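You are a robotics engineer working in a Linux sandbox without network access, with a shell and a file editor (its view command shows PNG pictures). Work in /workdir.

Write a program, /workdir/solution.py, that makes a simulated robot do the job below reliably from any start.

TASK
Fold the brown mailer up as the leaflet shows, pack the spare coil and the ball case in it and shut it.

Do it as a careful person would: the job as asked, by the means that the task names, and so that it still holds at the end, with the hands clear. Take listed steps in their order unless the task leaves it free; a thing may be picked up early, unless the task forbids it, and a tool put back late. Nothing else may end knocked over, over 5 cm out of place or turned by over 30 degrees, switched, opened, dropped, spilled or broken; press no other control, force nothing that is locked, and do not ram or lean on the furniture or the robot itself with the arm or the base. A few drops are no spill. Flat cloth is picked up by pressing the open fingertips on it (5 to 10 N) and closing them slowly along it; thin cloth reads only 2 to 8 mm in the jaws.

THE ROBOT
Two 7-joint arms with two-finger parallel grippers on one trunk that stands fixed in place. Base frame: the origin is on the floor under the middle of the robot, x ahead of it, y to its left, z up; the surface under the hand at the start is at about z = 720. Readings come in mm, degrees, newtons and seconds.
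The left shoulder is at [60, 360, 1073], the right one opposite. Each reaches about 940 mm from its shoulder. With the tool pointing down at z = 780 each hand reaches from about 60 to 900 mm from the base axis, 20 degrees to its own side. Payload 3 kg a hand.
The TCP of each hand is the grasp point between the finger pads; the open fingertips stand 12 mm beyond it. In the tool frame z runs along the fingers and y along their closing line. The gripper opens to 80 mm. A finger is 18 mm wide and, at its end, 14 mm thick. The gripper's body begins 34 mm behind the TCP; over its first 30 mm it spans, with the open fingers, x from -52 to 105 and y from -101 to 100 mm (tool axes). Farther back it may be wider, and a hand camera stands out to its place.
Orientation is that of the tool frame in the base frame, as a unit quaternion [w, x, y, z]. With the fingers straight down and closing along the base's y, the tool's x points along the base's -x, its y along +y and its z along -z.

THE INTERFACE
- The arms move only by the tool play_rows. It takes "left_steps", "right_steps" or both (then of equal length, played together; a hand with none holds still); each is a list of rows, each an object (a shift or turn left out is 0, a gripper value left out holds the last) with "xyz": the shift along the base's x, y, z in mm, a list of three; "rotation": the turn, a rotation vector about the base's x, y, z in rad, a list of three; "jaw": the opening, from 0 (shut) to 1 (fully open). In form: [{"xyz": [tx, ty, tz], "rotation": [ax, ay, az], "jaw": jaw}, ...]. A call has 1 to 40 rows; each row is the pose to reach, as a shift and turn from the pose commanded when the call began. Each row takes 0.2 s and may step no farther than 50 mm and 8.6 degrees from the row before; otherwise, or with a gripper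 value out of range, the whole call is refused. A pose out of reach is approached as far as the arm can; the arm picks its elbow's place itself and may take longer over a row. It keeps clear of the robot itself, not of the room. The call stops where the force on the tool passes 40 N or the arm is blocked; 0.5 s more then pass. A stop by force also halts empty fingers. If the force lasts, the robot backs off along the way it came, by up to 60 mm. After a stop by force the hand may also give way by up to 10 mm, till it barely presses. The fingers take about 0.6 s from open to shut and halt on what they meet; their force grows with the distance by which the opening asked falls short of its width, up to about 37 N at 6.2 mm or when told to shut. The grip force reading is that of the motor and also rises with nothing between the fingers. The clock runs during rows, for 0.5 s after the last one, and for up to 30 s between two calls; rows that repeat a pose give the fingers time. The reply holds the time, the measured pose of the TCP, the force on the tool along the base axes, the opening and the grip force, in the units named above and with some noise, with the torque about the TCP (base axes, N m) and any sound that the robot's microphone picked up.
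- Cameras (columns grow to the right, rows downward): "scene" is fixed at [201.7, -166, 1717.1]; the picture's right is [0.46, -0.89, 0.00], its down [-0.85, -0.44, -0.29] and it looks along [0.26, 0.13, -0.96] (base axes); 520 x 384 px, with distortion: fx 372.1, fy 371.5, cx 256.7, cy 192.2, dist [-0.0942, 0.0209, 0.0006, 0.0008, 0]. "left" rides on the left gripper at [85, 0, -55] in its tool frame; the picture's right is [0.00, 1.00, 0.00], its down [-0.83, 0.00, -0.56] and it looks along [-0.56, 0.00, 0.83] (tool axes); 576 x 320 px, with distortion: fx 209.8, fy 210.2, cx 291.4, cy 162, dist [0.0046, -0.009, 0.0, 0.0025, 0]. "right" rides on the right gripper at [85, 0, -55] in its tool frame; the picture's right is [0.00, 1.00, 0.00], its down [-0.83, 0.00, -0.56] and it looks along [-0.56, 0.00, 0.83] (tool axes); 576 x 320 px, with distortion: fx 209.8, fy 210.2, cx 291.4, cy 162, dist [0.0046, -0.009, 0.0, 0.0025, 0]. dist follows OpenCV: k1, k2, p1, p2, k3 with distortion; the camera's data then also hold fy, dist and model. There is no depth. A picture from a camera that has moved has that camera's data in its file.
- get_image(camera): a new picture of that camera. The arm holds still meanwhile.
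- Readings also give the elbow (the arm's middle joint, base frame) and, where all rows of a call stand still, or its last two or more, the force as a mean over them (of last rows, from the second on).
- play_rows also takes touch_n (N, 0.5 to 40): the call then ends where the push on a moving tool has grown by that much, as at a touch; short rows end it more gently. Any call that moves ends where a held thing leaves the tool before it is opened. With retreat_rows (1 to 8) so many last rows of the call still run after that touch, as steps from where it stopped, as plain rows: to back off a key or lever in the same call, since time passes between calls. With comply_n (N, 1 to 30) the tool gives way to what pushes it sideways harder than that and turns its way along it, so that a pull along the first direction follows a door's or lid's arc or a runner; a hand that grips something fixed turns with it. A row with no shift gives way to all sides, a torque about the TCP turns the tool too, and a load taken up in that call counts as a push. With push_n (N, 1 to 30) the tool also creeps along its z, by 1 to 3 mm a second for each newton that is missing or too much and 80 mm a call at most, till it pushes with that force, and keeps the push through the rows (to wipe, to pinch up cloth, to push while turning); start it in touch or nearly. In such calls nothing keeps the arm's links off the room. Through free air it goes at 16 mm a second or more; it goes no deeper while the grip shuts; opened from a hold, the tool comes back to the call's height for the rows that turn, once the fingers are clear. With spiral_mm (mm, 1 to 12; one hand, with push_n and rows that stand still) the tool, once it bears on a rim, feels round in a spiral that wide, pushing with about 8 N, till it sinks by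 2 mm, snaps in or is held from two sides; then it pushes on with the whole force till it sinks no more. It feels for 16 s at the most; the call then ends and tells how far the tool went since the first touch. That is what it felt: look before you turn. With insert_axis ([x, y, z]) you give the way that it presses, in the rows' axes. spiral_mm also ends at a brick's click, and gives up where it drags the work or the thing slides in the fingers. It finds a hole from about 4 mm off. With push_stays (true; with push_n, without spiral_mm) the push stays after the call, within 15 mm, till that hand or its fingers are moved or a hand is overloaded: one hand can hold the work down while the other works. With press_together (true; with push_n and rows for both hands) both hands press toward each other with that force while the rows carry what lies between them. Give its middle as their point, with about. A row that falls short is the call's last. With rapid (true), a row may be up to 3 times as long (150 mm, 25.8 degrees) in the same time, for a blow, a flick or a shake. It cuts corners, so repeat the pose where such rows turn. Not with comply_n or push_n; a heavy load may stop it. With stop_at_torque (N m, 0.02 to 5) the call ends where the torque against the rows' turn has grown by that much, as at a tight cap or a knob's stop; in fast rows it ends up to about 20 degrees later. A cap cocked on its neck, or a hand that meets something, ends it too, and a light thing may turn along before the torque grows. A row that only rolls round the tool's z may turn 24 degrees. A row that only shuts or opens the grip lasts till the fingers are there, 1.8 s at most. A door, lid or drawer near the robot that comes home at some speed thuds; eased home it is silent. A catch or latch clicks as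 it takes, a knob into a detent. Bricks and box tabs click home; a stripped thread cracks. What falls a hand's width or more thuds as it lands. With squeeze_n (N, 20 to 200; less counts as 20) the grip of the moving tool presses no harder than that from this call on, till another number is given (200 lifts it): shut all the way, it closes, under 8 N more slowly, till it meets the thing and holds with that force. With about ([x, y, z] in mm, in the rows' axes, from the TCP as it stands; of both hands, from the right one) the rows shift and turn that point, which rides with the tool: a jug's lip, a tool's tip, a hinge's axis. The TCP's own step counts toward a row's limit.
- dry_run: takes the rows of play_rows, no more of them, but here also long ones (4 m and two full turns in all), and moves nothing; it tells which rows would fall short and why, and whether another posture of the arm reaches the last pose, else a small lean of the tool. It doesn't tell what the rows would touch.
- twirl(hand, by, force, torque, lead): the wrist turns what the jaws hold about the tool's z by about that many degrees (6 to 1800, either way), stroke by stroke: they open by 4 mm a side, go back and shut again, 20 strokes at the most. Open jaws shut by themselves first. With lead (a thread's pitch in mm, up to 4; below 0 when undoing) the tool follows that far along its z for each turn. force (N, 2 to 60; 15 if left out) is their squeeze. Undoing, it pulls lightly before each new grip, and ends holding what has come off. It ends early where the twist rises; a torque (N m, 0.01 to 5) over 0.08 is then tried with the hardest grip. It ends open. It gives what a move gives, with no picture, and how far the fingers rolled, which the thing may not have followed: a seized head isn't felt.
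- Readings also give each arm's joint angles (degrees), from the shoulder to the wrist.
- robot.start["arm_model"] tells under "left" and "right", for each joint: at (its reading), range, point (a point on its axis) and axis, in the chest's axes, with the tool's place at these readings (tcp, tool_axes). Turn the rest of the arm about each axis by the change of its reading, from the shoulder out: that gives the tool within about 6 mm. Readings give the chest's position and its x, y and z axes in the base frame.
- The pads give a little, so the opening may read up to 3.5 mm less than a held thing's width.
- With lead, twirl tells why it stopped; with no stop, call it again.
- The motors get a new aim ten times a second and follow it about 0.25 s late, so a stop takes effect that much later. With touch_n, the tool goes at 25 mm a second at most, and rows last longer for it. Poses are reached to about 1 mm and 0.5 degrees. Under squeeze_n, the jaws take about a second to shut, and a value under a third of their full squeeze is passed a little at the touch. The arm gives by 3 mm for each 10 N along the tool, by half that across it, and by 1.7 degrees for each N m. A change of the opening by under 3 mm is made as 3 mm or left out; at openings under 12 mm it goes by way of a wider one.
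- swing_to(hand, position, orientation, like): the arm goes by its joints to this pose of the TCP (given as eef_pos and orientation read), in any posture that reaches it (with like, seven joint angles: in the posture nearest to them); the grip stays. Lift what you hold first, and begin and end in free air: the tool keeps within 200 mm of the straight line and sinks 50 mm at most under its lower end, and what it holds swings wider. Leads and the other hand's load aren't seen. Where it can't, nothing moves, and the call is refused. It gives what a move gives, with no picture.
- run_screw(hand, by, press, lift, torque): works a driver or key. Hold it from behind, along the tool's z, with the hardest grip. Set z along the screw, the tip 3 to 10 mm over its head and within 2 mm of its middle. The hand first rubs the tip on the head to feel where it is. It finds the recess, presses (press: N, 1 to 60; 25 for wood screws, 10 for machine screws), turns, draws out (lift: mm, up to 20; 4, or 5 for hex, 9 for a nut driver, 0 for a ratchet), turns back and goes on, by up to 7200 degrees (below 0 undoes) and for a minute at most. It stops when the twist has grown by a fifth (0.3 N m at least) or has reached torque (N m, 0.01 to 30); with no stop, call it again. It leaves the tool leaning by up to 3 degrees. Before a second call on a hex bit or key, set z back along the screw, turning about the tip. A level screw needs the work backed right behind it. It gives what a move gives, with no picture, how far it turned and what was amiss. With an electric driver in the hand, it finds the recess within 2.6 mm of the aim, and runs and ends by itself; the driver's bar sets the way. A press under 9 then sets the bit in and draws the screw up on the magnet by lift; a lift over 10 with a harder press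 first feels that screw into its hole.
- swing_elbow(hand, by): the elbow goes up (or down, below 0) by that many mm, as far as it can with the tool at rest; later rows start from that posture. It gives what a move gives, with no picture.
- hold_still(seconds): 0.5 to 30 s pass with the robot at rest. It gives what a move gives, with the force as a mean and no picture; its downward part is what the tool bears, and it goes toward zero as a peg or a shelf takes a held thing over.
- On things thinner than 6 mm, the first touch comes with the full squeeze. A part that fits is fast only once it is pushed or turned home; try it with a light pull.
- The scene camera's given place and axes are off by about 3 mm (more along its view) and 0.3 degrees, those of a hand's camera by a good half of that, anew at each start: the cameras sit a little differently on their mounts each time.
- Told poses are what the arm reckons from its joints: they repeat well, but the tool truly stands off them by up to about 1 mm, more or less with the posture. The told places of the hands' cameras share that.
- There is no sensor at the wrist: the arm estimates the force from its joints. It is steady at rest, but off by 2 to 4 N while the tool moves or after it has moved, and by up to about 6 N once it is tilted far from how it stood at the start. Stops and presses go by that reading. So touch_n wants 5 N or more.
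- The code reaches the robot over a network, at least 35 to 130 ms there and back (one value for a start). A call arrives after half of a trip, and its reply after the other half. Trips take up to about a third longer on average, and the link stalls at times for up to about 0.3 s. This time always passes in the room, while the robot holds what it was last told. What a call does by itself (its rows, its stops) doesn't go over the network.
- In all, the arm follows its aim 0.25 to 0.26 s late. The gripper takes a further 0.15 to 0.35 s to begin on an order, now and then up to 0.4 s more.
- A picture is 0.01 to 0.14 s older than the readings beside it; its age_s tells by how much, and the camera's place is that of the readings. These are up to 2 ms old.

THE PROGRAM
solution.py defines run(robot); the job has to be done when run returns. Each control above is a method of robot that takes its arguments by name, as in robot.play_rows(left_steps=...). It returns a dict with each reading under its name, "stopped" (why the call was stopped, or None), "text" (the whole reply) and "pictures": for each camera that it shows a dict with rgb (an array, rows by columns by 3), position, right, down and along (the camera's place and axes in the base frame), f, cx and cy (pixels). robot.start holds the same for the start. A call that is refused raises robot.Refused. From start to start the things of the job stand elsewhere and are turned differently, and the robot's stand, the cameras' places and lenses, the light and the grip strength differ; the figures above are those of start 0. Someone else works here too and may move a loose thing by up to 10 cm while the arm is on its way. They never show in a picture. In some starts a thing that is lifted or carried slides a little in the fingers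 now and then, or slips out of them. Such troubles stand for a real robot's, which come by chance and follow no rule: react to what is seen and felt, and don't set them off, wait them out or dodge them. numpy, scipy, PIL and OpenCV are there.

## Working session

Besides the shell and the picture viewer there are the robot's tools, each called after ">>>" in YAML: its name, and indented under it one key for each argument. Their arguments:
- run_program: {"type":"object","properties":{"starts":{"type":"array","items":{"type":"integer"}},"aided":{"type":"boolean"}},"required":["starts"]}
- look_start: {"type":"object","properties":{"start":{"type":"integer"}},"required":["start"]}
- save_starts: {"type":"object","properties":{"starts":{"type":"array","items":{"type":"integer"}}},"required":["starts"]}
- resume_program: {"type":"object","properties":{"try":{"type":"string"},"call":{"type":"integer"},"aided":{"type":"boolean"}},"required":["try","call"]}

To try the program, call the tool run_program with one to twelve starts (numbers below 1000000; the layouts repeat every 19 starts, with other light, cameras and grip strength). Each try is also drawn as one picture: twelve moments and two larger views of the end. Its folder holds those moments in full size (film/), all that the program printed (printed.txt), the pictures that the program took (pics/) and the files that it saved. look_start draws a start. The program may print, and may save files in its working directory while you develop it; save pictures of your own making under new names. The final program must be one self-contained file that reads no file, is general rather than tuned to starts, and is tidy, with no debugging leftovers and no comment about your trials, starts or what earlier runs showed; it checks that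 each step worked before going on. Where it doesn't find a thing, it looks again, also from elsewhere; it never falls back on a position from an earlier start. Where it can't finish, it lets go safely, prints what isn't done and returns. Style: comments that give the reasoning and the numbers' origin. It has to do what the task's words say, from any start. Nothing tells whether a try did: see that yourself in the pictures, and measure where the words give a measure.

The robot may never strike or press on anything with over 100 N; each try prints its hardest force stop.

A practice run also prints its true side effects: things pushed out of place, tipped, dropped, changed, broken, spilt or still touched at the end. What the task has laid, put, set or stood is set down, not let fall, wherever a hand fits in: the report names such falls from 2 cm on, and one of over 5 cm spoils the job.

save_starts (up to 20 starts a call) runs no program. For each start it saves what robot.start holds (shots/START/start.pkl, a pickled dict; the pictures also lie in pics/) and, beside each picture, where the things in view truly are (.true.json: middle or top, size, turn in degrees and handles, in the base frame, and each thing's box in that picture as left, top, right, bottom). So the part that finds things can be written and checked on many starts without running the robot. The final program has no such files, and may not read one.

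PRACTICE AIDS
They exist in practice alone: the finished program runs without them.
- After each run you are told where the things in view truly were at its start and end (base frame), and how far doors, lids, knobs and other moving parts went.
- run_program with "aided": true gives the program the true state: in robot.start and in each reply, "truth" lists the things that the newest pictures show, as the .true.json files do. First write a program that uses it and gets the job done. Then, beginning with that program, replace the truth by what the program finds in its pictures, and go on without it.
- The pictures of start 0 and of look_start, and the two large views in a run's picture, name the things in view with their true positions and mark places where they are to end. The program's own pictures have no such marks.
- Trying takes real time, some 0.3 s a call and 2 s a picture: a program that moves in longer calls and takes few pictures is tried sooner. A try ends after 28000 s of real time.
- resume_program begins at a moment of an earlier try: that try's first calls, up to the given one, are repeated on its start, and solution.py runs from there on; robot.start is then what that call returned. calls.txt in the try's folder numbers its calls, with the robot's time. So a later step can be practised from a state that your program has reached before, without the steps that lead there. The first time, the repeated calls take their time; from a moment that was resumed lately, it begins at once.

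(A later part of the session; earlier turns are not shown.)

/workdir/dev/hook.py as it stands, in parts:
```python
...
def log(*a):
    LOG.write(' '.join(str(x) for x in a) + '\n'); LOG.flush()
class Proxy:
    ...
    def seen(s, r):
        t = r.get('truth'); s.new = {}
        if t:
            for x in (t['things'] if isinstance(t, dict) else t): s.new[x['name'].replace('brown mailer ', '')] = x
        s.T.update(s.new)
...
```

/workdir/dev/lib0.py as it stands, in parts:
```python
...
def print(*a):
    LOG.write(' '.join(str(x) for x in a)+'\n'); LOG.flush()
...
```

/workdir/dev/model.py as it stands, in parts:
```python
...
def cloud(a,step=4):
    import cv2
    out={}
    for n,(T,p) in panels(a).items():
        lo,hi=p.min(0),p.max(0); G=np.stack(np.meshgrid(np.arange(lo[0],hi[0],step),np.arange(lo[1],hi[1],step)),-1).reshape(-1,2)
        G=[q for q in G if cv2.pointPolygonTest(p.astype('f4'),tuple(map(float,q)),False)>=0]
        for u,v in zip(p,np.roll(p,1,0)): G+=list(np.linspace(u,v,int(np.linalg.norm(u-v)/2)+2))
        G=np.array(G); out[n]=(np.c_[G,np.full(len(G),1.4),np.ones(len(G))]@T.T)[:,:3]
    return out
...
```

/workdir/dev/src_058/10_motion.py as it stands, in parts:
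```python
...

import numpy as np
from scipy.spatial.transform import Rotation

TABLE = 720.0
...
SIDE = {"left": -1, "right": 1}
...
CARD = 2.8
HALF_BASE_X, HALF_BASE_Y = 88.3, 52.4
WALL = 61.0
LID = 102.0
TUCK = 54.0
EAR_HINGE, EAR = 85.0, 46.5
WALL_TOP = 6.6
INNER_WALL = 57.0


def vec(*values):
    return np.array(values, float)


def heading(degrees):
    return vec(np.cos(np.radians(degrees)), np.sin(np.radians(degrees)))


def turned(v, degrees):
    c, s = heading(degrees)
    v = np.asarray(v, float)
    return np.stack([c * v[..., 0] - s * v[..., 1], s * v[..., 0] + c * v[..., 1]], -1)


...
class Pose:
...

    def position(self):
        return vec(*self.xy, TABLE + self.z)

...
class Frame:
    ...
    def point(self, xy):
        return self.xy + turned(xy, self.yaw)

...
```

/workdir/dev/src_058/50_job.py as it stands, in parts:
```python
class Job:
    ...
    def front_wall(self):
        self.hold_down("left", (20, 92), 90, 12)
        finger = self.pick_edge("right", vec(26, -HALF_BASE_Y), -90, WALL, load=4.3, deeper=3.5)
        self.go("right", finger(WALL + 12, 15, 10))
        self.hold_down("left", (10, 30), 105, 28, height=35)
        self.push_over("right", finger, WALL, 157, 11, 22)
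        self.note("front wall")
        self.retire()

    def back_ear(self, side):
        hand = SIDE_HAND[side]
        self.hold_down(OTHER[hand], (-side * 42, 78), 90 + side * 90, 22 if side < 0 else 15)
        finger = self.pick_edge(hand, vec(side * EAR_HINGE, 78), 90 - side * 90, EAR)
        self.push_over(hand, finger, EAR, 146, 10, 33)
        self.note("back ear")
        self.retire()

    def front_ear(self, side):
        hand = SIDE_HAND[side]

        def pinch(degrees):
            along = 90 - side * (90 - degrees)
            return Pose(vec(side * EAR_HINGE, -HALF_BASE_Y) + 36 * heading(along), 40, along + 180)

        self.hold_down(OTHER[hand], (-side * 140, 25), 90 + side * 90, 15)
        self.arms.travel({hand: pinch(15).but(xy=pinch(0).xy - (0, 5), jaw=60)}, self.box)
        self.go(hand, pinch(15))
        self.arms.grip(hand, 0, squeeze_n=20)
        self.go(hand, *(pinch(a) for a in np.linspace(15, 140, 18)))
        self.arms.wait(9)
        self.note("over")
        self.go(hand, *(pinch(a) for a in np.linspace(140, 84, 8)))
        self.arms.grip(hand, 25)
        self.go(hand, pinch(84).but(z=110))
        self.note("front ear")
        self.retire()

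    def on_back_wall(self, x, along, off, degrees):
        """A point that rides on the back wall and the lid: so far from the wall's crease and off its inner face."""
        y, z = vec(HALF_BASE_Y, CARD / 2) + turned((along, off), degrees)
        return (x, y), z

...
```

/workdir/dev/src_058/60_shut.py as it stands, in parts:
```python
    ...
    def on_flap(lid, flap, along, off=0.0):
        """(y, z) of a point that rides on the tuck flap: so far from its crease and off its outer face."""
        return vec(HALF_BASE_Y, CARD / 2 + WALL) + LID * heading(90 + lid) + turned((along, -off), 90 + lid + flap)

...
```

View /workdir/m1.png

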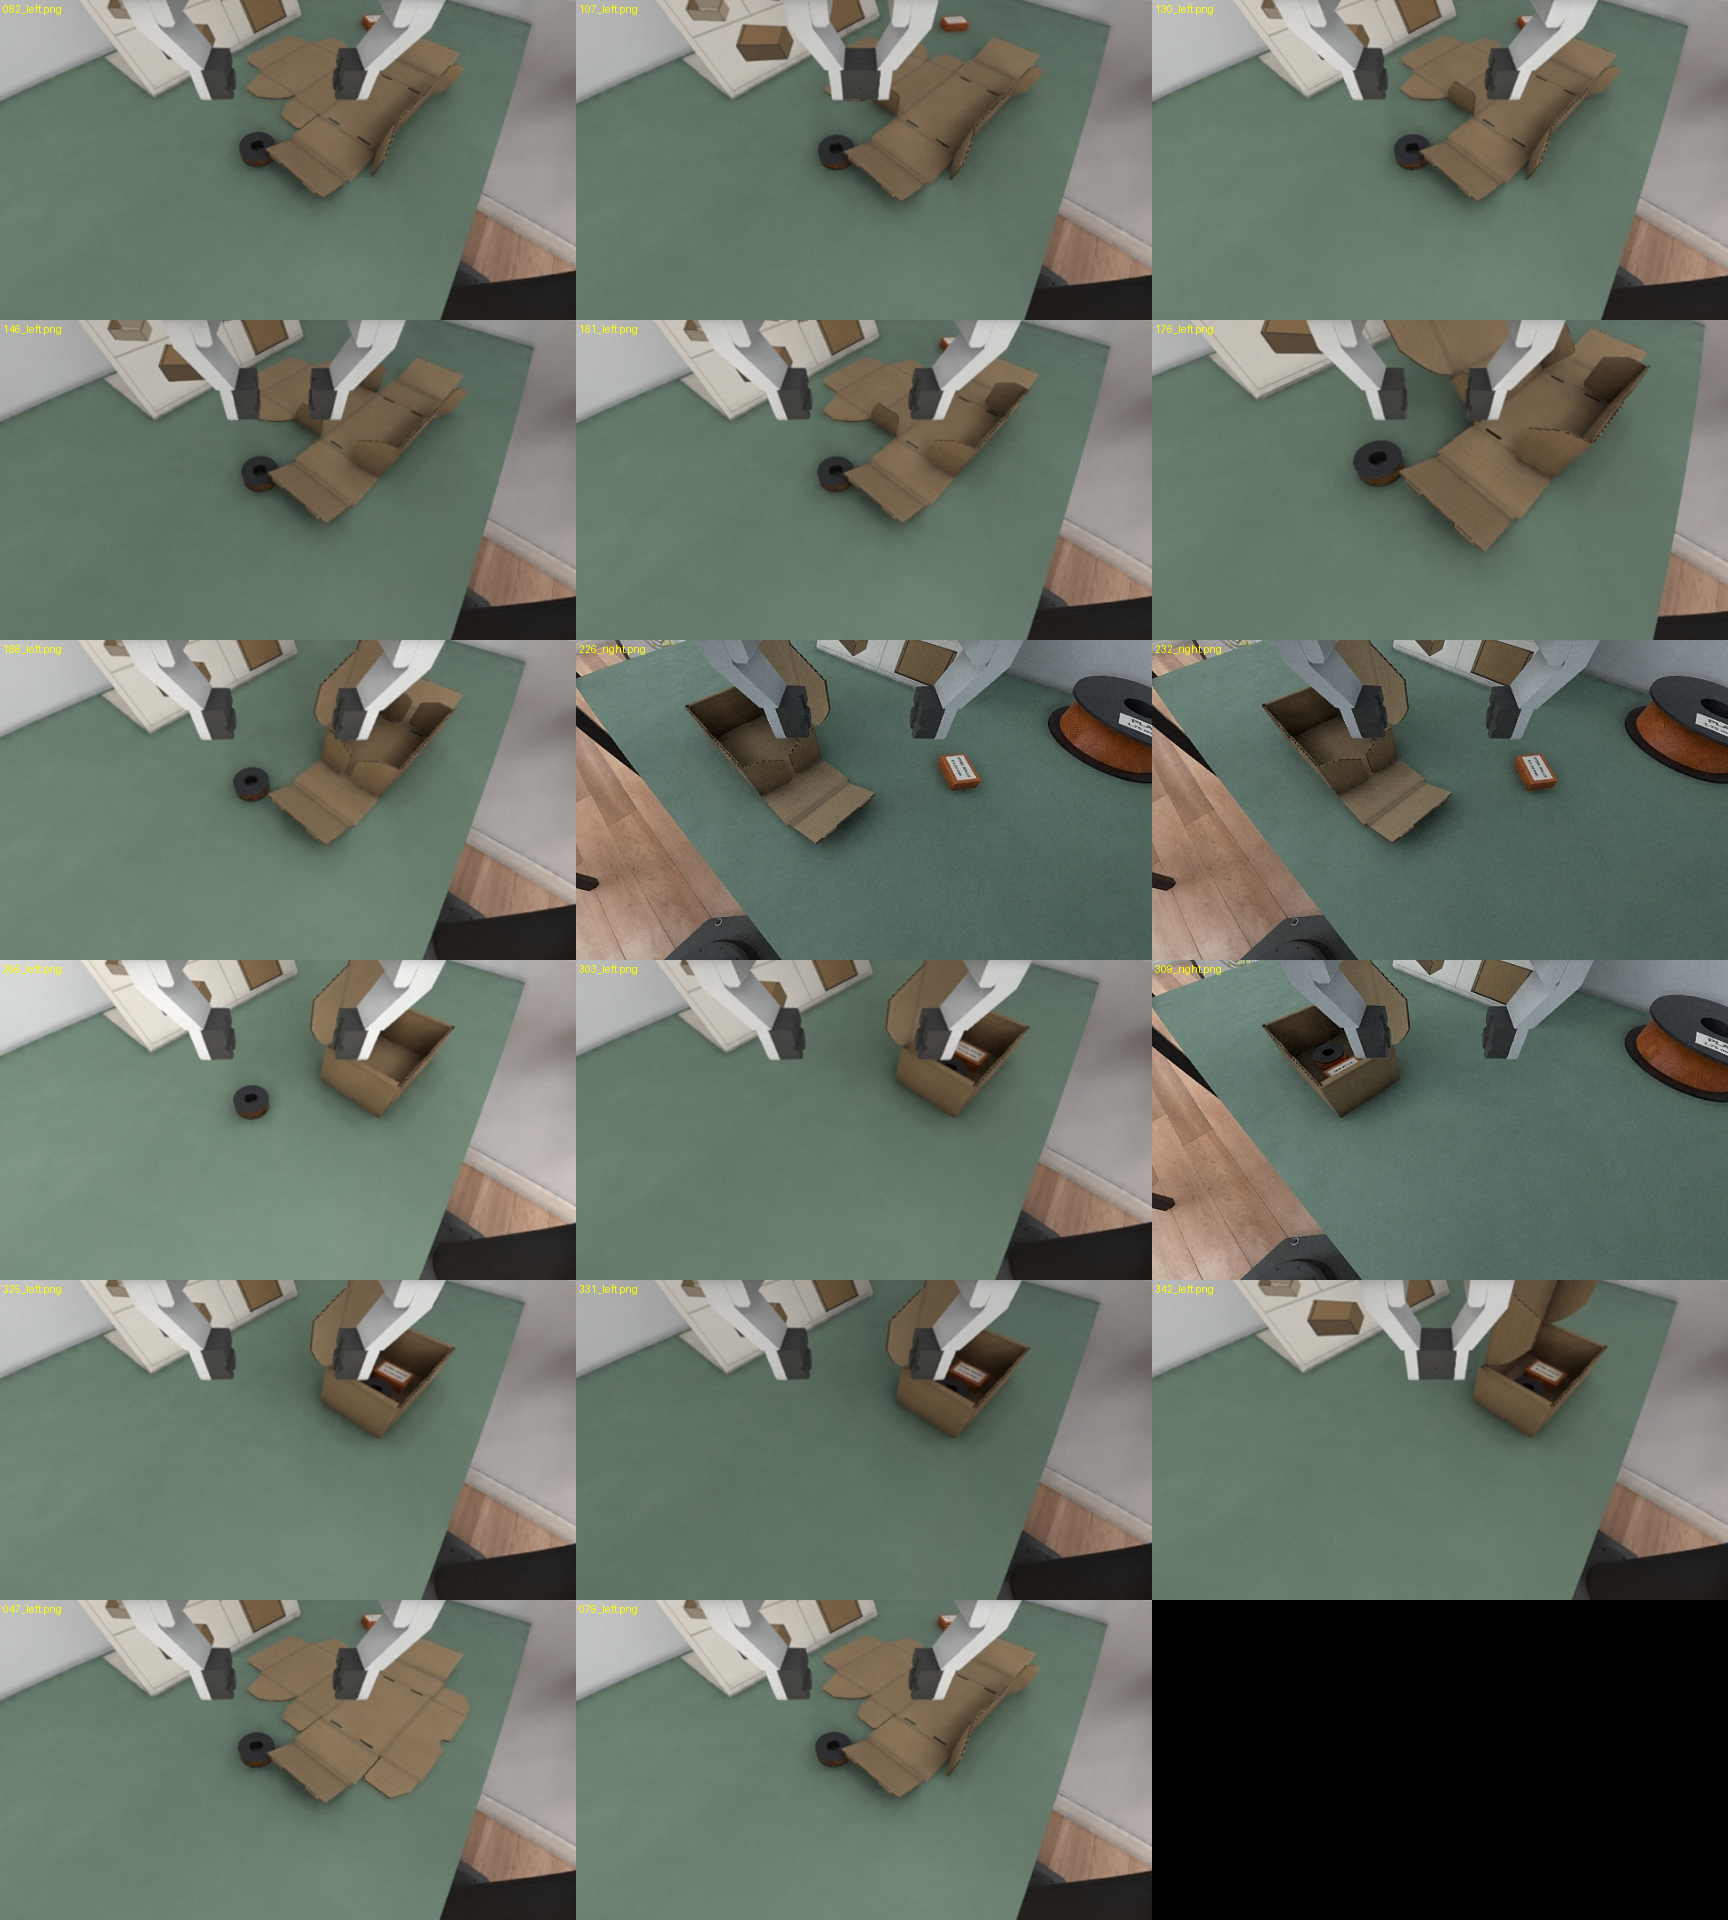

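```bash
cd /workdir && python3 - <<'E'
s=open('dev/src/10_motion.py').read()
s=s.replace("import numpy as np\nfrom scipy","import cv2\nimport numpy as np\nfrom scipy")
open('dev/src/10_motion.py','w').write(s)
E
cat > dev/src/20_vision.py <<'E'


def list_panels():
    """name: (parent, a point of its crease, direction from the crease outward, outline), all in the flat blank."""
    def band(x, near, far):
        return [(-x, near), (x, near), (x, far), (-x, far)]

    lid, tuck = HALF_BASE_Y + WALL, HALF_BASE_Y + WALL + LID
    top, inner = HALF_BASE_X + WALL, HALF_BASE_X + WALL + WALL_TOP
    panels = {
        "base": (None, (0, 0), (0, 1), band(HALF_BASE_X, -HALF_BASE_Y, HALF_BASE_Y)),
        "front wall": ("base", (0, -HALF_BASE_Y), (0, -1), band(EAR_HINGE, -HALF_BASE_Y, -lid)),
        "back wall": ("base", (0, HALF_BASE_Y), (0, 1), band(EAR_HINGE, HALF_BASE_Y, lid)),
        "lid": ("back wall", (0, lid), (0, 1), band(WING_HINGE, lid, tuck)),
        "tuck flap": ("lid", (0, tuck), (0, 1), [(s * x, tuck + y) for s in (-1, 1) for x, y in TUCK_OUTLINE]),
    }
    for hand, side in SIDE.items():
        for name, parent, x, y, outline in (
                ("front ear", "front wall", EAR_HINGE, -HALF_BASE_Y, vec(1, -1) * EAR_OUTLINE),
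                ("back ear", "back wall", EAR_HINGE, HALF_BASE_Y, EAR_OUTLINE),
                ("wing", "lid", WING_HINGE, lid, WING_OUTLINE),
                ("outer wall", "base", HALF_BASE_X, 0, np.fliplr(band(HALF_BASE_Y, 0, WALL))),
                ("wall top", hand + " outer wall", top, 0, np.fliplr(band(HALF_BASE_Y, 0, WALL_TOP))),
                ("inner wall", hand + " wall top", inner, 0, np.fliplr(band(HALF_INNER_WALL, 0, INNER_WALL)))):
            panels[hand + " " + name] = (parent, (side * x, y), (side, 0), vec(side, 1) * (vec(x, y) + outline))
    return panels


PANELS = list_panels()
CREASES = list(PANELS)[1:]


def prism(outline, low, high):
    return np.array([(x, y, z) for z in (low, high) for x, y in outline])


def set_on_table(solids, state):
    frame = Frame((state["x"], state["y"]), state["yaw"])
    return [np.column_stack([frame.point(solid[:, :2]), TABLE + solid[:, 2]]) for solid in solids]


def mailer_shape(state):
    """The corners of every panel, for a state that gives x, y, yaw and the angle of each crease."""
    motions, solids = {None: np.eye(4)}, []
    for name, (parent, (x, y), (dx, dy), outline) in PANELS.items():
        fold, pivot = np.eye(4), vec(x, y, CARD / 2)
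        fold[:3, :3] = cv2.Rodrigues(np.radians(state.get(name, 0)) * vec(dy, -dx, 0))[0]
        fold[:3, 3] = pivot - fold[:3, :3] @ pivot
        motion = motions[name] = motions[parent] @ fold
        solids.append(prism(outline, 0, CARD) @ motion[:3, :3].T + motion[:3, 3])
    return set_on_table(solids, state)


def coil_shape(state):
    return set_on_table([prism([25 * heading(a) for a in range(0, 360, 20)], 0, ITEM_HEIGHT)], state)


def case_shape(state):
    return set_on_table([prism([(-28, -20), (28, -20), (28, 20), (-28, 20)], 0, ITEM_HEIGHT)], state)


class View:
    """One picture, with maps that say how much each pixel looks like the table, card, coil or case."""

    def __init__(self, picture, table_edge=None):
        self.camera = picture
        rgb = cv2.GaussianBlur(picture["rgb"].astype(np.float32), (0, 0), 0.7) + 1
        hue = np.log(rgb[..., [0, 2]] / rgb[..., [1]])
        # Colours are taken as log ratios to green, less those of the green table in the same picture,
        # which cancels shadows and the camera's cast.
        green = (hue[..., 0] < -0.12) & (hue[..., 1] < -0.03) & (rgb[..., 1] > 40)
        if green.sum() < 500:
            green = np.ones_like(green)
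        red, blue = np.moveaxis(hue - np.median(hue[green], 0), -1, 0)
        light = rgb[..., 1] / np.median(rgb[..., 1][green])
        # On that scale card is (0.36, -0.135), grey is (0.21, 0.13) and the case's orange has a red above 0.7.
        self.maps = {
            "table": np.clip(2 - np.hypot(red, blue) / 0.07, 0, 1),
            "card": np.clip(5.26 * red - 0.8 * blue - 1, -1, 1) * (red < 0.7),
            "dark": np.clip((0.8 - light) / 0.15, 0, 1) * np.clip(np.hypot(red, blue) / 0.07 - 1, 0, 1),
            "orange": np.clip((red - 0.5) / 0.2, 0, 1),
            "thing": np.clip(np.hypot(red, blue) / 0.13 - 1, -1, 1),
        }
        if table_edge:
            # The floor is as brown as the card, so whatever shows beyond the table's front edge counts for nothing.
            floor = np.stack(np.meshgrid(table_edge - vec(0, 60, 400), np.arange(-1000, 1001, 50), TABLE), -1).reshape(-1, 3)
            self.maps["card"][self.mask([floor[self.depth(floor) > 50]])] = 0

    def depth(self, points):
        return (points - self.camera["position"]) @ self.camera["along"]

    def pixels(self, points):
        camera = self.camera
        depth = np.maximum(self.depth(points), 1)
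        x, y = ((points - camera["position"]) @ camera[axis] / depth for axis in ("right", "down"))
        k1, k2, p1, p2, k3 = camera["dist"]
        r2 = np.minimum(x * x + y * y, 3)  # the lens model does not hold farther out
        gain = 1 + r2 * (k1 + r2 * (k2 + r2 * k3))
        bent = np.clip(x, -2, 2), np.clip(y, -2, 2)
        u = x * gain + 2 * p1 * bent[0] * bent[1] + p2 * (r2 + 2 * bent[0] ** 2)
        v = y * gain + 2 * p2 * bent[0] * bent[1] + p1 * (r2 + 2 * bent[1] ** 2)
        return np.clip(np.stack([camera["f"] * u + camera["cx"], camera["fy"] * v + camera["cy"]], -1), -9000, 9000)

    def sample(self, name, pixels):
        return cv2.remap(self.maps[name], pixels.astype(np.float32), None, cv2.INTER_LINEAR)

    def mask(self, solids):
        mask = np.zeros(self.maps["card"].shape, np.uint8)
        for solid in solids:
            if len(solid):
                cv2.fillConvexPoly(mask, cv2.convexHull(np.int32(self.pixels(solid) * 16)), 1, shift=4)
        return mask > 0

    def rim(self, solids):
        """Points 4 pixels apart round the solids' joint outline, as blends of their corners, with outward normals."""
        corners = self.pixels(np.vstack(solids))
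        ends = np.cumsum([0] + [len(solid) for solid in solids])
        hulls = [a + cv2.convexHull(np.float32(corners[a:b]), returnPoints=False)[:, 0] for a, b in zip(ends, ends[1:])]
        first, second = np.concatenate(hulls), np.concatenate([np.roll(hull, -1) for hull in hulls])
        sides = corners[second] - corners[first]
        lengths = np.linalg.norm(sides, axis=1) + 1e-9
        normals = turned(sides / lengths[:, None], -90)
        counts = np.int32(np.minimum(lengths / 4, 60).round())
        side = np.repeat(np.arange(len(sides)), counts)
        part = (np.arange(len(side)) - (np.cumsum(counts) - counts)[side] + 0.5) / counts[side]
        blend = np.eye(len(corners))[first[side]] * (1 - part[:, None]) + np.eye(len(corners))[second[side]] * part[:, None]
        # A point is on the joint outline if the pixels just outside it lie in none of the hulls.
        free, starts = np.ones(len(side), bool), np.cumsum([0] + [len(hull) for hull in hulls])[:-1]
        for gap in (0.5, 3):
            outside = (blend @ corners + gap * normals[side]) @ normals.T - (corners[first] * normals).sum(1)
            free &= (np.maximum.reduceat(outside, starts, 1) > 0).all(1)
        return blend[free], normals[side][free]

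    def edge_offsets(self, name, spots, normals, reach):
        """How many pixels out along each normal the thing gives way to the table; nan where that is not seen."""
        offsets = np.arange(-reach - 3, reach + 3.1, 0.5)
        line = self.sample(name, spots[:, None] + offsets[:, None] * normals[:, None])
        window = np.lib.stride_tricks.sliding_window_view(line, 13, 1)
        crossing = (window[..., 6] > 0) & (window[..., 7] <= 0)
        crossing &= (window[..., :4].mean(-1) > 0.6) & (window[..., -3:].mean(-1) < -0.6)
        exact = offsets[6:-6] + 0.5 * window[..., 6] / np.maximum(window[..., 6] - window[..., 7], 1e-6)
        nearest = np.where(crossing, np.abs(exact), np.inf).argmin(1)
        return np.where(crossing.any(1), exact[np.arange(len(spots)), nearest], np.nan)


def search(views, name, shape, state, choices):
    """Try the choices of one value after another, and keep those whose outline covers most of the thing."""
    def cover(trial):
        solids = shape(trial)
        return sum(view.maps[name][view.mask(solids)].sum() for view in views)

    for key, values in choices:
        state = max(({**state, key: value} for value in values(state[key])), key=cover)
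    return state


def refine(views, name, shape, state, spread):
    """Least-squares fit of the outline to the edges in the pictures. spread: how far each value may be expected to be off.

    Returns the new state and the part of the outline that was found where the state puts it.
    """
    keys, start = list(spread), state
    # Each camera may be off by about a pixel either way, which its own two extra unknowns take up.
    pull = np.diag(1 / vec(*spread.values(), *[1] * 2 * len(views)) ** 2)
    for reach in (12, 8, 5, 4, 4):
        solids = shape(state)
        nudged = [np.vstack(shape({**state, key: state[key] + 1})) for key in keys]
        slopes, errors = [], []
        for i, view in enumerate(views):
            blend, normals = view.rim(solids)
            spots = blend @ view.pixels(np.vstack(solids))
            moves = [((blend @ view.pixels(corners) - spots) * normals).sum(1) for corners in nudged]
            slopes.append(np.column_stack(moves + [normals * (i == k) for k in range(len(views))]))
            errors.append(view.edge_offsets(name, spots, normals, reach) if len(spots) else [])
        slopes, errors = np.vstack(slopes), np.concatenate(errors)
        found = np.isfinite(errors)
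        slopes, errors = slopes[found], errors[found]
        back = vec(*(start[key] - state[key] for key in keys), *[0] * 2 * len(views))
        change = np.zeros(len(pull))
        for _ in range(4):
            weighted = slopes.T / (1 + ((errors - slopes @ change) / (reach / 4)) ** 2)
            change = np.linalg.solve(weighted @ slopes + pull, weighted @ errors + pull @ back)
        state = {**state, **{key: state[key] + step for key, step in zip(keys, change)}}
    return state, (np.abs(errors - slopes @ change) < 1.5).sum() / max(len(found), 1)
E
python3 - <<'E'
s=open('dev/src/10_motion.py').read()
s=s.replace("""INNER_WALL = 57.0
""","""INNER_WALL, HALF_INNER_WALL = 57.0, 48.5
WING_HINGE = 77.0
EAR_OUTLINE = ((0, 2.6), (EAR, 2.6), (EAR, 42.6), (28, 57.6), (0, 57.6))
WING_OUTLINE = ((0, 3), (15, 6), (23, 10), (38, 25), (48, 42), (53, 60), (53, 77), (0, 97))
TUCK_OUTLINE = ((73, 0), (73, 35), (55, TUCK))
ITEM_HEIGHT = 18.0
""")
open('dev/src/10_motion.py','w').write(s)
E
cat > dev/t1.py <<'E'
import sys,time; sys.path.insert(0,'dev'); from data import *
globals().update(src()); np.set_printoptions(precision=1,suppress=True,linewidth=200)
acc=np.zeros((1000,1200)); n=acc*0; E=[]
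for i in range(19):
    s,T=start(i); m=T['brown mailer']; st={'x':m['centre'][0],'y':m['centre'][1],'yaw':m['yaw']}; o='%2d '%i
    for cs in (['scene'],['left'],['right'],['left','right']):
        V=[View(s['pictures'][c]) for c in cs]; t=time.time()
        r,q=refine(V,'card',mailer_shape,{**st,'x':st['x']+5,'yaw':st['yaw']+2},{'x':20,'y':20,'yaw':10})
        e=[r[k]-st[k] for k in st]; o+='%s %s %.2f | '%(''.join(c[0] for c in cs),np.array(e),q)
        if len(cs)==1 and cs[0]!='scene' and q>.3:
            E.append(e); X,Y=np.meshgrid(np.arange(-300,300,.5),np.arange(330,-170,-.5)); P=Frame((r['x'],r['y']),r['yaw']).point(np.stack([X,Y],-1))
            a=V[0].sample('card',V[0].pixels(np.dstack([P,X*0+721.4]))); acc+=a*(abs(a)>0); n+=abs(a)>0
    print(o,'%.2fs'%(time.time()-t))
print(np.mean(E,0),np.std(E,0))
im=cv2.cvtColor(np.uint8(127+127*acc/np.maximum(n,1)),cv2.COLOR_GRAY2BGR); im=cv2.resize(im,None,fx=2,fy=2)
for so in mailer_shape({'x':0,'y':0,'yaw':0}):
    cv2.polylines(im,[cv2.convexHull(np.int32(np.c_[(so[:,0]+300)*4+.5,(330-so[:,1])*4+.5]*16))],True,(0,0,255),1,shift=4)
cv2.imwrite('m1.png',im[200:1850,1100:2150])
E
python3 dev/t1.py
```

```text
 0 s [-4.6 -4.2  0.5] 0.86 | l [-0.6 -0.3  0.4] 0.26 | r [-3.1 -3.6  0.5] 0.28 | lr [-1.8 -1.6  0.4] 0.26 |  0.05s
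 1 s [-3.2  3.3 -0.4] 0.93 | l [-2.9  0.8  0. ] 0.64 | r [-3.6 -0.6 -0.1] 0.17 | lr [-3.3 -0.3 -0. ] 0.30 |  0.06s
 2 s [-0.7 -6.3 -0.6] 0.78 | l [-3.4  0.1 -0.6] 0.55 | r [-6.8 -1.8 -0.9] 0.54 | lr [-4.7 -0.7 -0.7] 0.54 |  0.04s
 3 s [ 4.2  0.8 -0.5] 0.81 | l [-1.2  1.3 -0.5] 0.08 | r [ 1.9  2.7 -0.2] 0.10 | lr [ 0.1  1.4 -0.4] 0.09 |  0.07s
 4 s [-3.8 -1.1 -0.6] 0.86 | l [-0.8  2.2 -0.4] 0.37 | r [-3.6 -1.3 -0.6] 0.50 | lr [-3.2 -0.1 -0.5] 0.39 |  0.04s
 5 s [-5.1  4.7 -0.7] 0.86 | l [ 1.8  0.6 -0.1] 0.19 | r [ 4.4 -0.5  0. ] 0.21 | lr [ 2.6  0.3 -0.1] 0.20 |  0.06s
 6 s [-4.6 -5.8 -0.2] 0.70 | l [ 0.1  1.1 -0.2] 0.70 | r [-2.7 -2.7  0.1] 0.28 | lr [-0.4 -0.5 -0.2] 0.45 |  0.04s
 7 s [ 7.2  0.6 -0.6] 0.36 | l [ 1.5  2.3 -0.2] 0.54 | r [-0.4 -3.2 -0.3] 0.65 | lr [ 0.2  0.2 -0.2] 0.61 |  0.05s
 8 s [1.8 8.5 0.1] 0.79 | l [3.1 0.3 0.1] 0.26 | r [-2.4 -5.   0. ] 0.34 | lr [ 0.1 -1.9  0.1] 0.29 |  0.05s
 9 s [3.3 5.2 0.1] 0.84 | l [-0.6 -1.8 -0.3] 0.26 | r [-3.6 -2.3 -0.1] 0.56 | lr [-2.8 -2.2 -0.2] 0.38 |  0.04s
10 s [0.6 3.8 0.2] 0.67 | l [-1.8  2.  -0.3] 0.32 | r [ 2.5 -1.9 -0.2] 0.35 | lr [ 0.8  0.2 -0.3] 0.33 |  0.05s
11 s [-1.1  1.3  0. ] 0.62 | l [-2.3  0.7  0.3] 0.20 | r [-5.9 -3.8 -0.2] 0.28 | lr [-4.7 -1.7  0. ] 0.23 |  0.05s
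12 s [-3.3  2.8  0.1] 0.84 | l [-3.6  1.5 -0.2] 0.39 | r [-1.6 -5.8  0.3] 0.31 | lr [-2.  -0.7 -0. ] 0.34 |  0.05s
13 s [ 5.5 -0.2  0.1] 0.60 | l [-4.3 -5.2  0.1] 0.61 | r [ 0.1 -6.2  0.3] 0.69 | lr [-1.1 -5.9  0.2] 0.65 |  0.04s
14 s [  1.6 -11.   -0.2] 0.54 | l [-1.  -3.1 -0.2] 0.88 | r [ 0.2 -5.9 -0. ] 0.84 | lr [-0.4 -4.5 -0.1] 0.86 |  0.04s
15 s [ 0.3  5.5 -0.4] 0.77 | l [-1.   4.6 -0.5] 0.30 | r [-2.  -5.6 -0.2] 0.54 | lr [-0.8  1.2 -0.3] 0.37 |  0.05s
16 s [ 1.  -3.3 -0. ] 0.60 | l [1.6 5.  0.2] 0.18 | r [-3.4 -4.  -0.2] 0.60 | lr [-1.7 -0.5 -0.1] 0.39 |  0.04s
17 s [-1.8  4.2  0.2] 0.89 | l [-0.9 -1.3  0.4] 0.38 | r [ 1.7 -6.8  0.6] 0.43 | lr [ 0.1 -4.2  0.5] 0.38 |  0.05s
18 s [ 3.2 -2.4 -0.2] 0.55 | l [-1.2  2.4  0.3] 0.21 | r [ 0.2 -1.9 -0.2] 0.17 | lr [-0.2 -0.7 -0. ] 0.18 |  0.05s
[-1.6 -1.9 -0.1] [2.1 3.2 0.3]
```

View /workdir/m1.png

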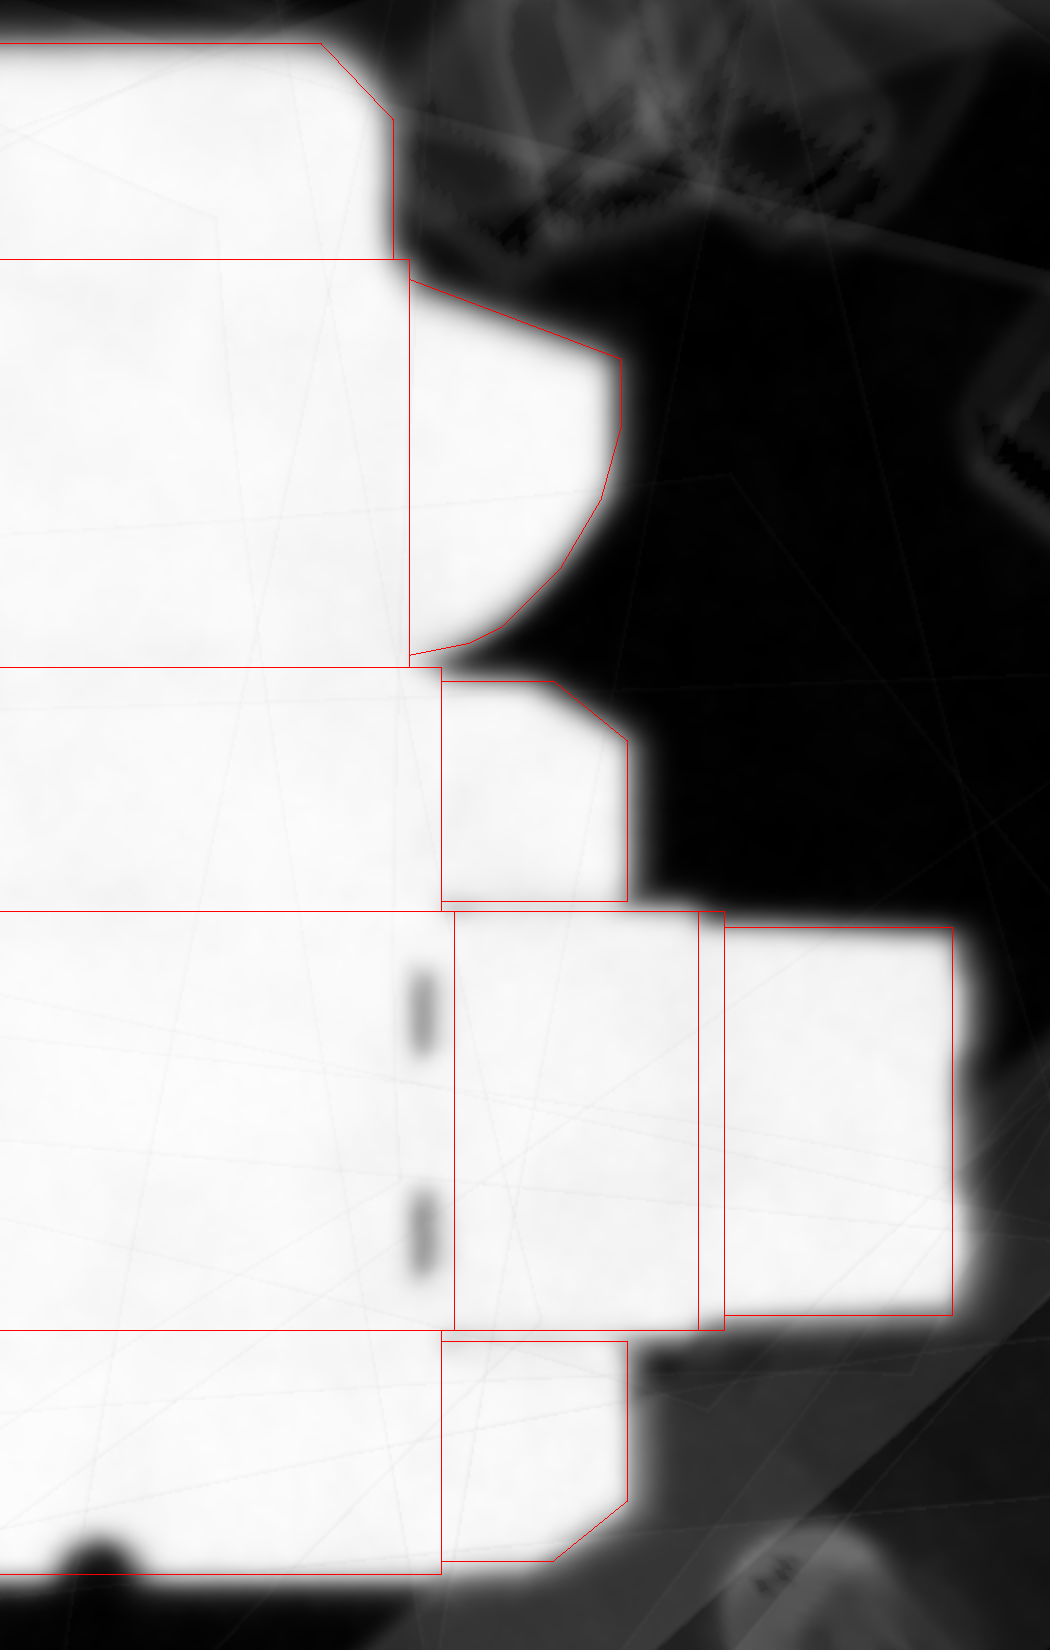

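```bash
cd /workdir; ls; ls dev dev/src; wc -l dev/src/*; cat dev/src/10_motion.py
```

```text
a.png
build.py
dev
geo.py
last.sh
lastb.sh
m1.png
m2.png
mont.py
pics
runs
shots
solution.py
start0
dev:
armd.py
data.py
e1.py
fake.py
hook.py
kin.py
lib0.py
model.py
rect.py
src
src_058
t1.py
top.py
x.py

dev/src:
10_motion.py
20_vision.py
50_job.py
60_shut.py
  197 dev/src/10_motion.py
  184 dev/src/20_vision.py
  230 dev/src/50_job.py
  107 dev/src/60_shut.py
  718 total
import re

import cv2
import numpy as np
from scipy.spatial.transform import Rotation

TABLE = 720.0
SHOULDER = {"left": np.array([60.0, 360.0]), "right": np.array([60.0, -360.0])}
SIDE = {"left": -1, "right": 1}
SIDE_HAND = {-1: "left", 1: "right"}
OTHER = {"left": "right", "right": "left"}
TIP = 12.0          # the fingertips stand this far beyond the TCP
HALF_FINGER = 9.0   # half a finger's width
CARD = 2.8

HALF_BASE_X, HALF_BASE_Y = 88.3, 52.4
WALL = 61.0
LID = 102.0
TUCK = 54.0
EAR_HINGE, EAR = 85.0, 46.5
WALL_TOP = 6.6
INNER_WALL, HALF_INNER_WALL = 57.0, 48.5
WING_HINGE = 77.0
EAR_OUTLINE = ((0, 2.6), (EAR, 2.6), (EAR, 42.6), (28, 57.6), (0, 57.6))
WING_OUTLINE = ((0, 3), (15, 6), (23, 10), (38, 25), (48, 42), (53, 60), (53, 77), (0, 97))
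TUCK_OUTLINE = ((73, 0), (73, 35), (55, TUCK))
ITEM_HEIGHT = 18.0


def vec(*values):
    return np.array(values, float)


def heading(degrees):
    return vec(np.cos(np.radians(degrees)), np.sin(np.radians(degrees)))


def turned(v, degrees):
    c, s = heading(degrees)
    v = np.asarray(v, float)
    return np.stack([c * v[..., 0] - s * v[..., 1], s * v[..., 0] + c * v[..., 1]], -1)


def wrap(degrees, middle=0.0):
    return (degrees - middle + 180) % 360 - 180 + middle


class Trouble(Exception):
    """A step did not go as planned."""


class Pose:
    def __init__(self, xy, z, camera, lean=(0, 0), jaw=None):
        self.xy, self.z, self.camera = np.array(xy, float), float(z), float(camera)
        self.lean, self.jaw = np.array(lean, float), jaw

    @classmethod
    def of(cls, xy, z, rotation):
        up = -rotation.apply([0, 0, 1])
        angle = np.degrees(np.arccos(np.clip(up[2], -1, 1)))
        lean = up[:2] * angle / max(np.hypot(*up[:2]), 1e-9)
        side = (cls(xy, z, 0, lean).rotation().inv() * rotation).apply([1, 0, 0])
        return cls(xy, z, -np.degrees(np.arctan2(side[1], side[0])), lean)

    def but(self, **changes):
        return Pose(**{**vars(self), **changes})

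    def position(self):
        return vec(*self.xy, TABLE + self.z)

    def rotation(self):
        tilt = Rotation.from_rotvec(vec(-self.lean[1], self.lean[0], 0), degrees=True)
        return tilt * Rotation.from_euler("xz", [180, self.camera], degrees=True)

    def on_tip(self):
        """The pose that puts the fingertips, not the TCP, at this place."""
        back = -TIP * self.rotation().apply([0, 0, 1])
        return self.but(xy=self.xy + back[:2], z=self.z + back[2])

    def toward(self, other, part):
        return Pose(*(a + (b - a) * part for a, b in zip(
            (self.xy, self.z, self.camera, self.lean), (other.xy, other.z, other.camera, other.lean))), other.jaw)


class Frame:
    def __init__(self, xy=(0, 0), yaw=0.0):
        self.xy, self.yaw = np.array(xy, float), float(yaw)

    def point(self, xy):
        return self.xy + turned(xy, self.yaw)

    def local(self, xy):
        return turned(np.asarray(xy) - self.xy, -self.yaw)

    def pose(self, pose):
        return pose.but(xy=self.point(pose.xy), camera=pose.camera + self.yaw, lean=turned(pose.lean, self.yaw))

    def local_pose(self, pose):
        return pose.but(xy=self.local(pose.xy), camera=pose.camera - self.yaw, lean=turned(pose.lean, -self.yaw))


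ROOM = Frame()


class Arms:
    def __init__(self, robot):
        self.robot, self.reading = robot, robot.start
        self.aim = {hand: self.measured(hand) for hand in SHOULDER}
        self.jaw = {hand: None for hand in SHOULDER}
        self.clicks = 0

    def measured(self, hand, frame=ROOM):
        x, y, z = self.reading[hand + "_eef_pos"]
        rotation = Rotation.from_quat(np.roll(self.reading[hand + "_orientation"], -1))
        return frame.local_pose(self.in_range(hand, Pose.of((x, y), z - TABLE, rotation)))

    def width(self, hand):
        return self.reading[hand + "_gripper_width"]

    def at(self, hand, frame=ROOM):
        return frame.local_pose(self.aim[hand])

    def lag(self, hand, frame=ROOM):
        """How far the hand is held back from its aim: at about 2.3 N a millimetre, a finer gauge than the force reading."""
        return self.measured(hand, frame).position() - self.at(hand, frame).position()

    @staticmethod
    def in_range(hand, pose):
        dx, dy = pose.xy - SHOULDER[hand]
        return pose.but(camera=wrap(pose.camera, np.degrees(np.arctan2(dy, dx)) - SIDE[hand] * 135))

    def rows(self, paths, frame, step, turn):
        rows = {hand: [] for hand in paths}
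        now = {hand: self.aim[hand] for hand in paths}
        for i in range(max(map(len, paths.values()))):
            goal = {hand: self.in_range(hand, frame.pose(path[min(i, len(path) - 1)])) for hand, path in paths.items()}
            count = 1
            for hand in paths:
                a, b = now[hand], goal[hand]
                angle = np.hypot(b.camera - a.camera, np.linalg.norm(b.lean - a.lean))
                count = max(count, np.linalg.norm(b.position() - a.position()) / step, angle / turn)
            count = int(np.ceil(count - 1e-6))
            for hand in paths:
                rows[hand] += [now[hand].toward(goal[hand], k / count) for k in range(1, count + 1)]
            now = goal
        return rows

    def row(self, hand, pose):
        start = self.aim[hand]
        row = {"xyz": (pose.position() - start.position()).tolist(),
               "rotation": (pose.rotation() * start.rotation().inv()).as_rotvec().tolist()}
        # An order to shut that is given again makes shut fingers open for a moment, so only changes are sent.
        if pose.jaw not in (None, self.jaw[hand]):
            row["jaw"], self.jaw[hand] = pose.jaw / 80, pose.jaw
        return row

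    def move(self, paths, frame=ROOM, step=40.0, turn=8.0, knocks=2, yielding=False, **options):
        rows = self.rows(paths, frame, step, turn)
        while any(rows.values()):
            steps = {hand + "_steps": [self.row(hand, pose) for pose in rows[hand][:40]] for hand in rows}
            self.reading = self.robot.play_rows(**steps, **options)
            self.clicks += self.reading["text"].count("click")
            stop = self.reading["stopped"]
            if not stop and "out of reach" not in self.reading["text"]:
                for hand in rows:
                    self.aim[hand], rows[hand] = rows[hand][:40][-1].but(jaw=None), rows[hand][40:]
                continue
            # After a stop the robot takes the measured poses of both hands as its aims.
            resting = {hand: [self.aim[hand]] for hand in SHOULDER if hand not in rows}
            self.aim = {hand: self.measured(hand) for hand in SHOULDER}
            row = re.search(r"row (\d+).*(passed its limit%s)" % ("|left the tool" * yielding), stop or "")
            if not row or not knocks:
                raise Trouble(stop or "a hand could not reach its place")
            # A fingertip that chatters on something hard trips the limit too, so go on from just before the stop.
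            knocks -= 1
            if resting:
                self.move(resting, step=2, knocks=0)
            done = max(int(row.group(1)) - 2, 0)
            self.jaw.update(dict.fromkeys(rows))
            rows = self.rows({hand: rows[hand][done:] for hand in rows}, ROOM, step, turn)

    def wait(self, seconds):
        self.reading = self.robot.hold_still(seconds=seconds)
        self.clicks += self.reading["text"].count("click")

    def travel(self, goals, frame=ROOM, height=110.0, **options):
        """Up, across and down again."""
        paths = {}
        for hand, goal in goals.items():
            now = self.at(hand, frame)
            paths[hand] = [now.but(z=max(now.z, height)), goal.but(z=max(goal.z, height)), goal]
        self.move(paths, frame, **options)

    def grip(self, hand, jaw, **options):
        self.move({hand: [self.aim[hand].but(jaw=jaw)]}, **options)
        return self.width(hand)
```

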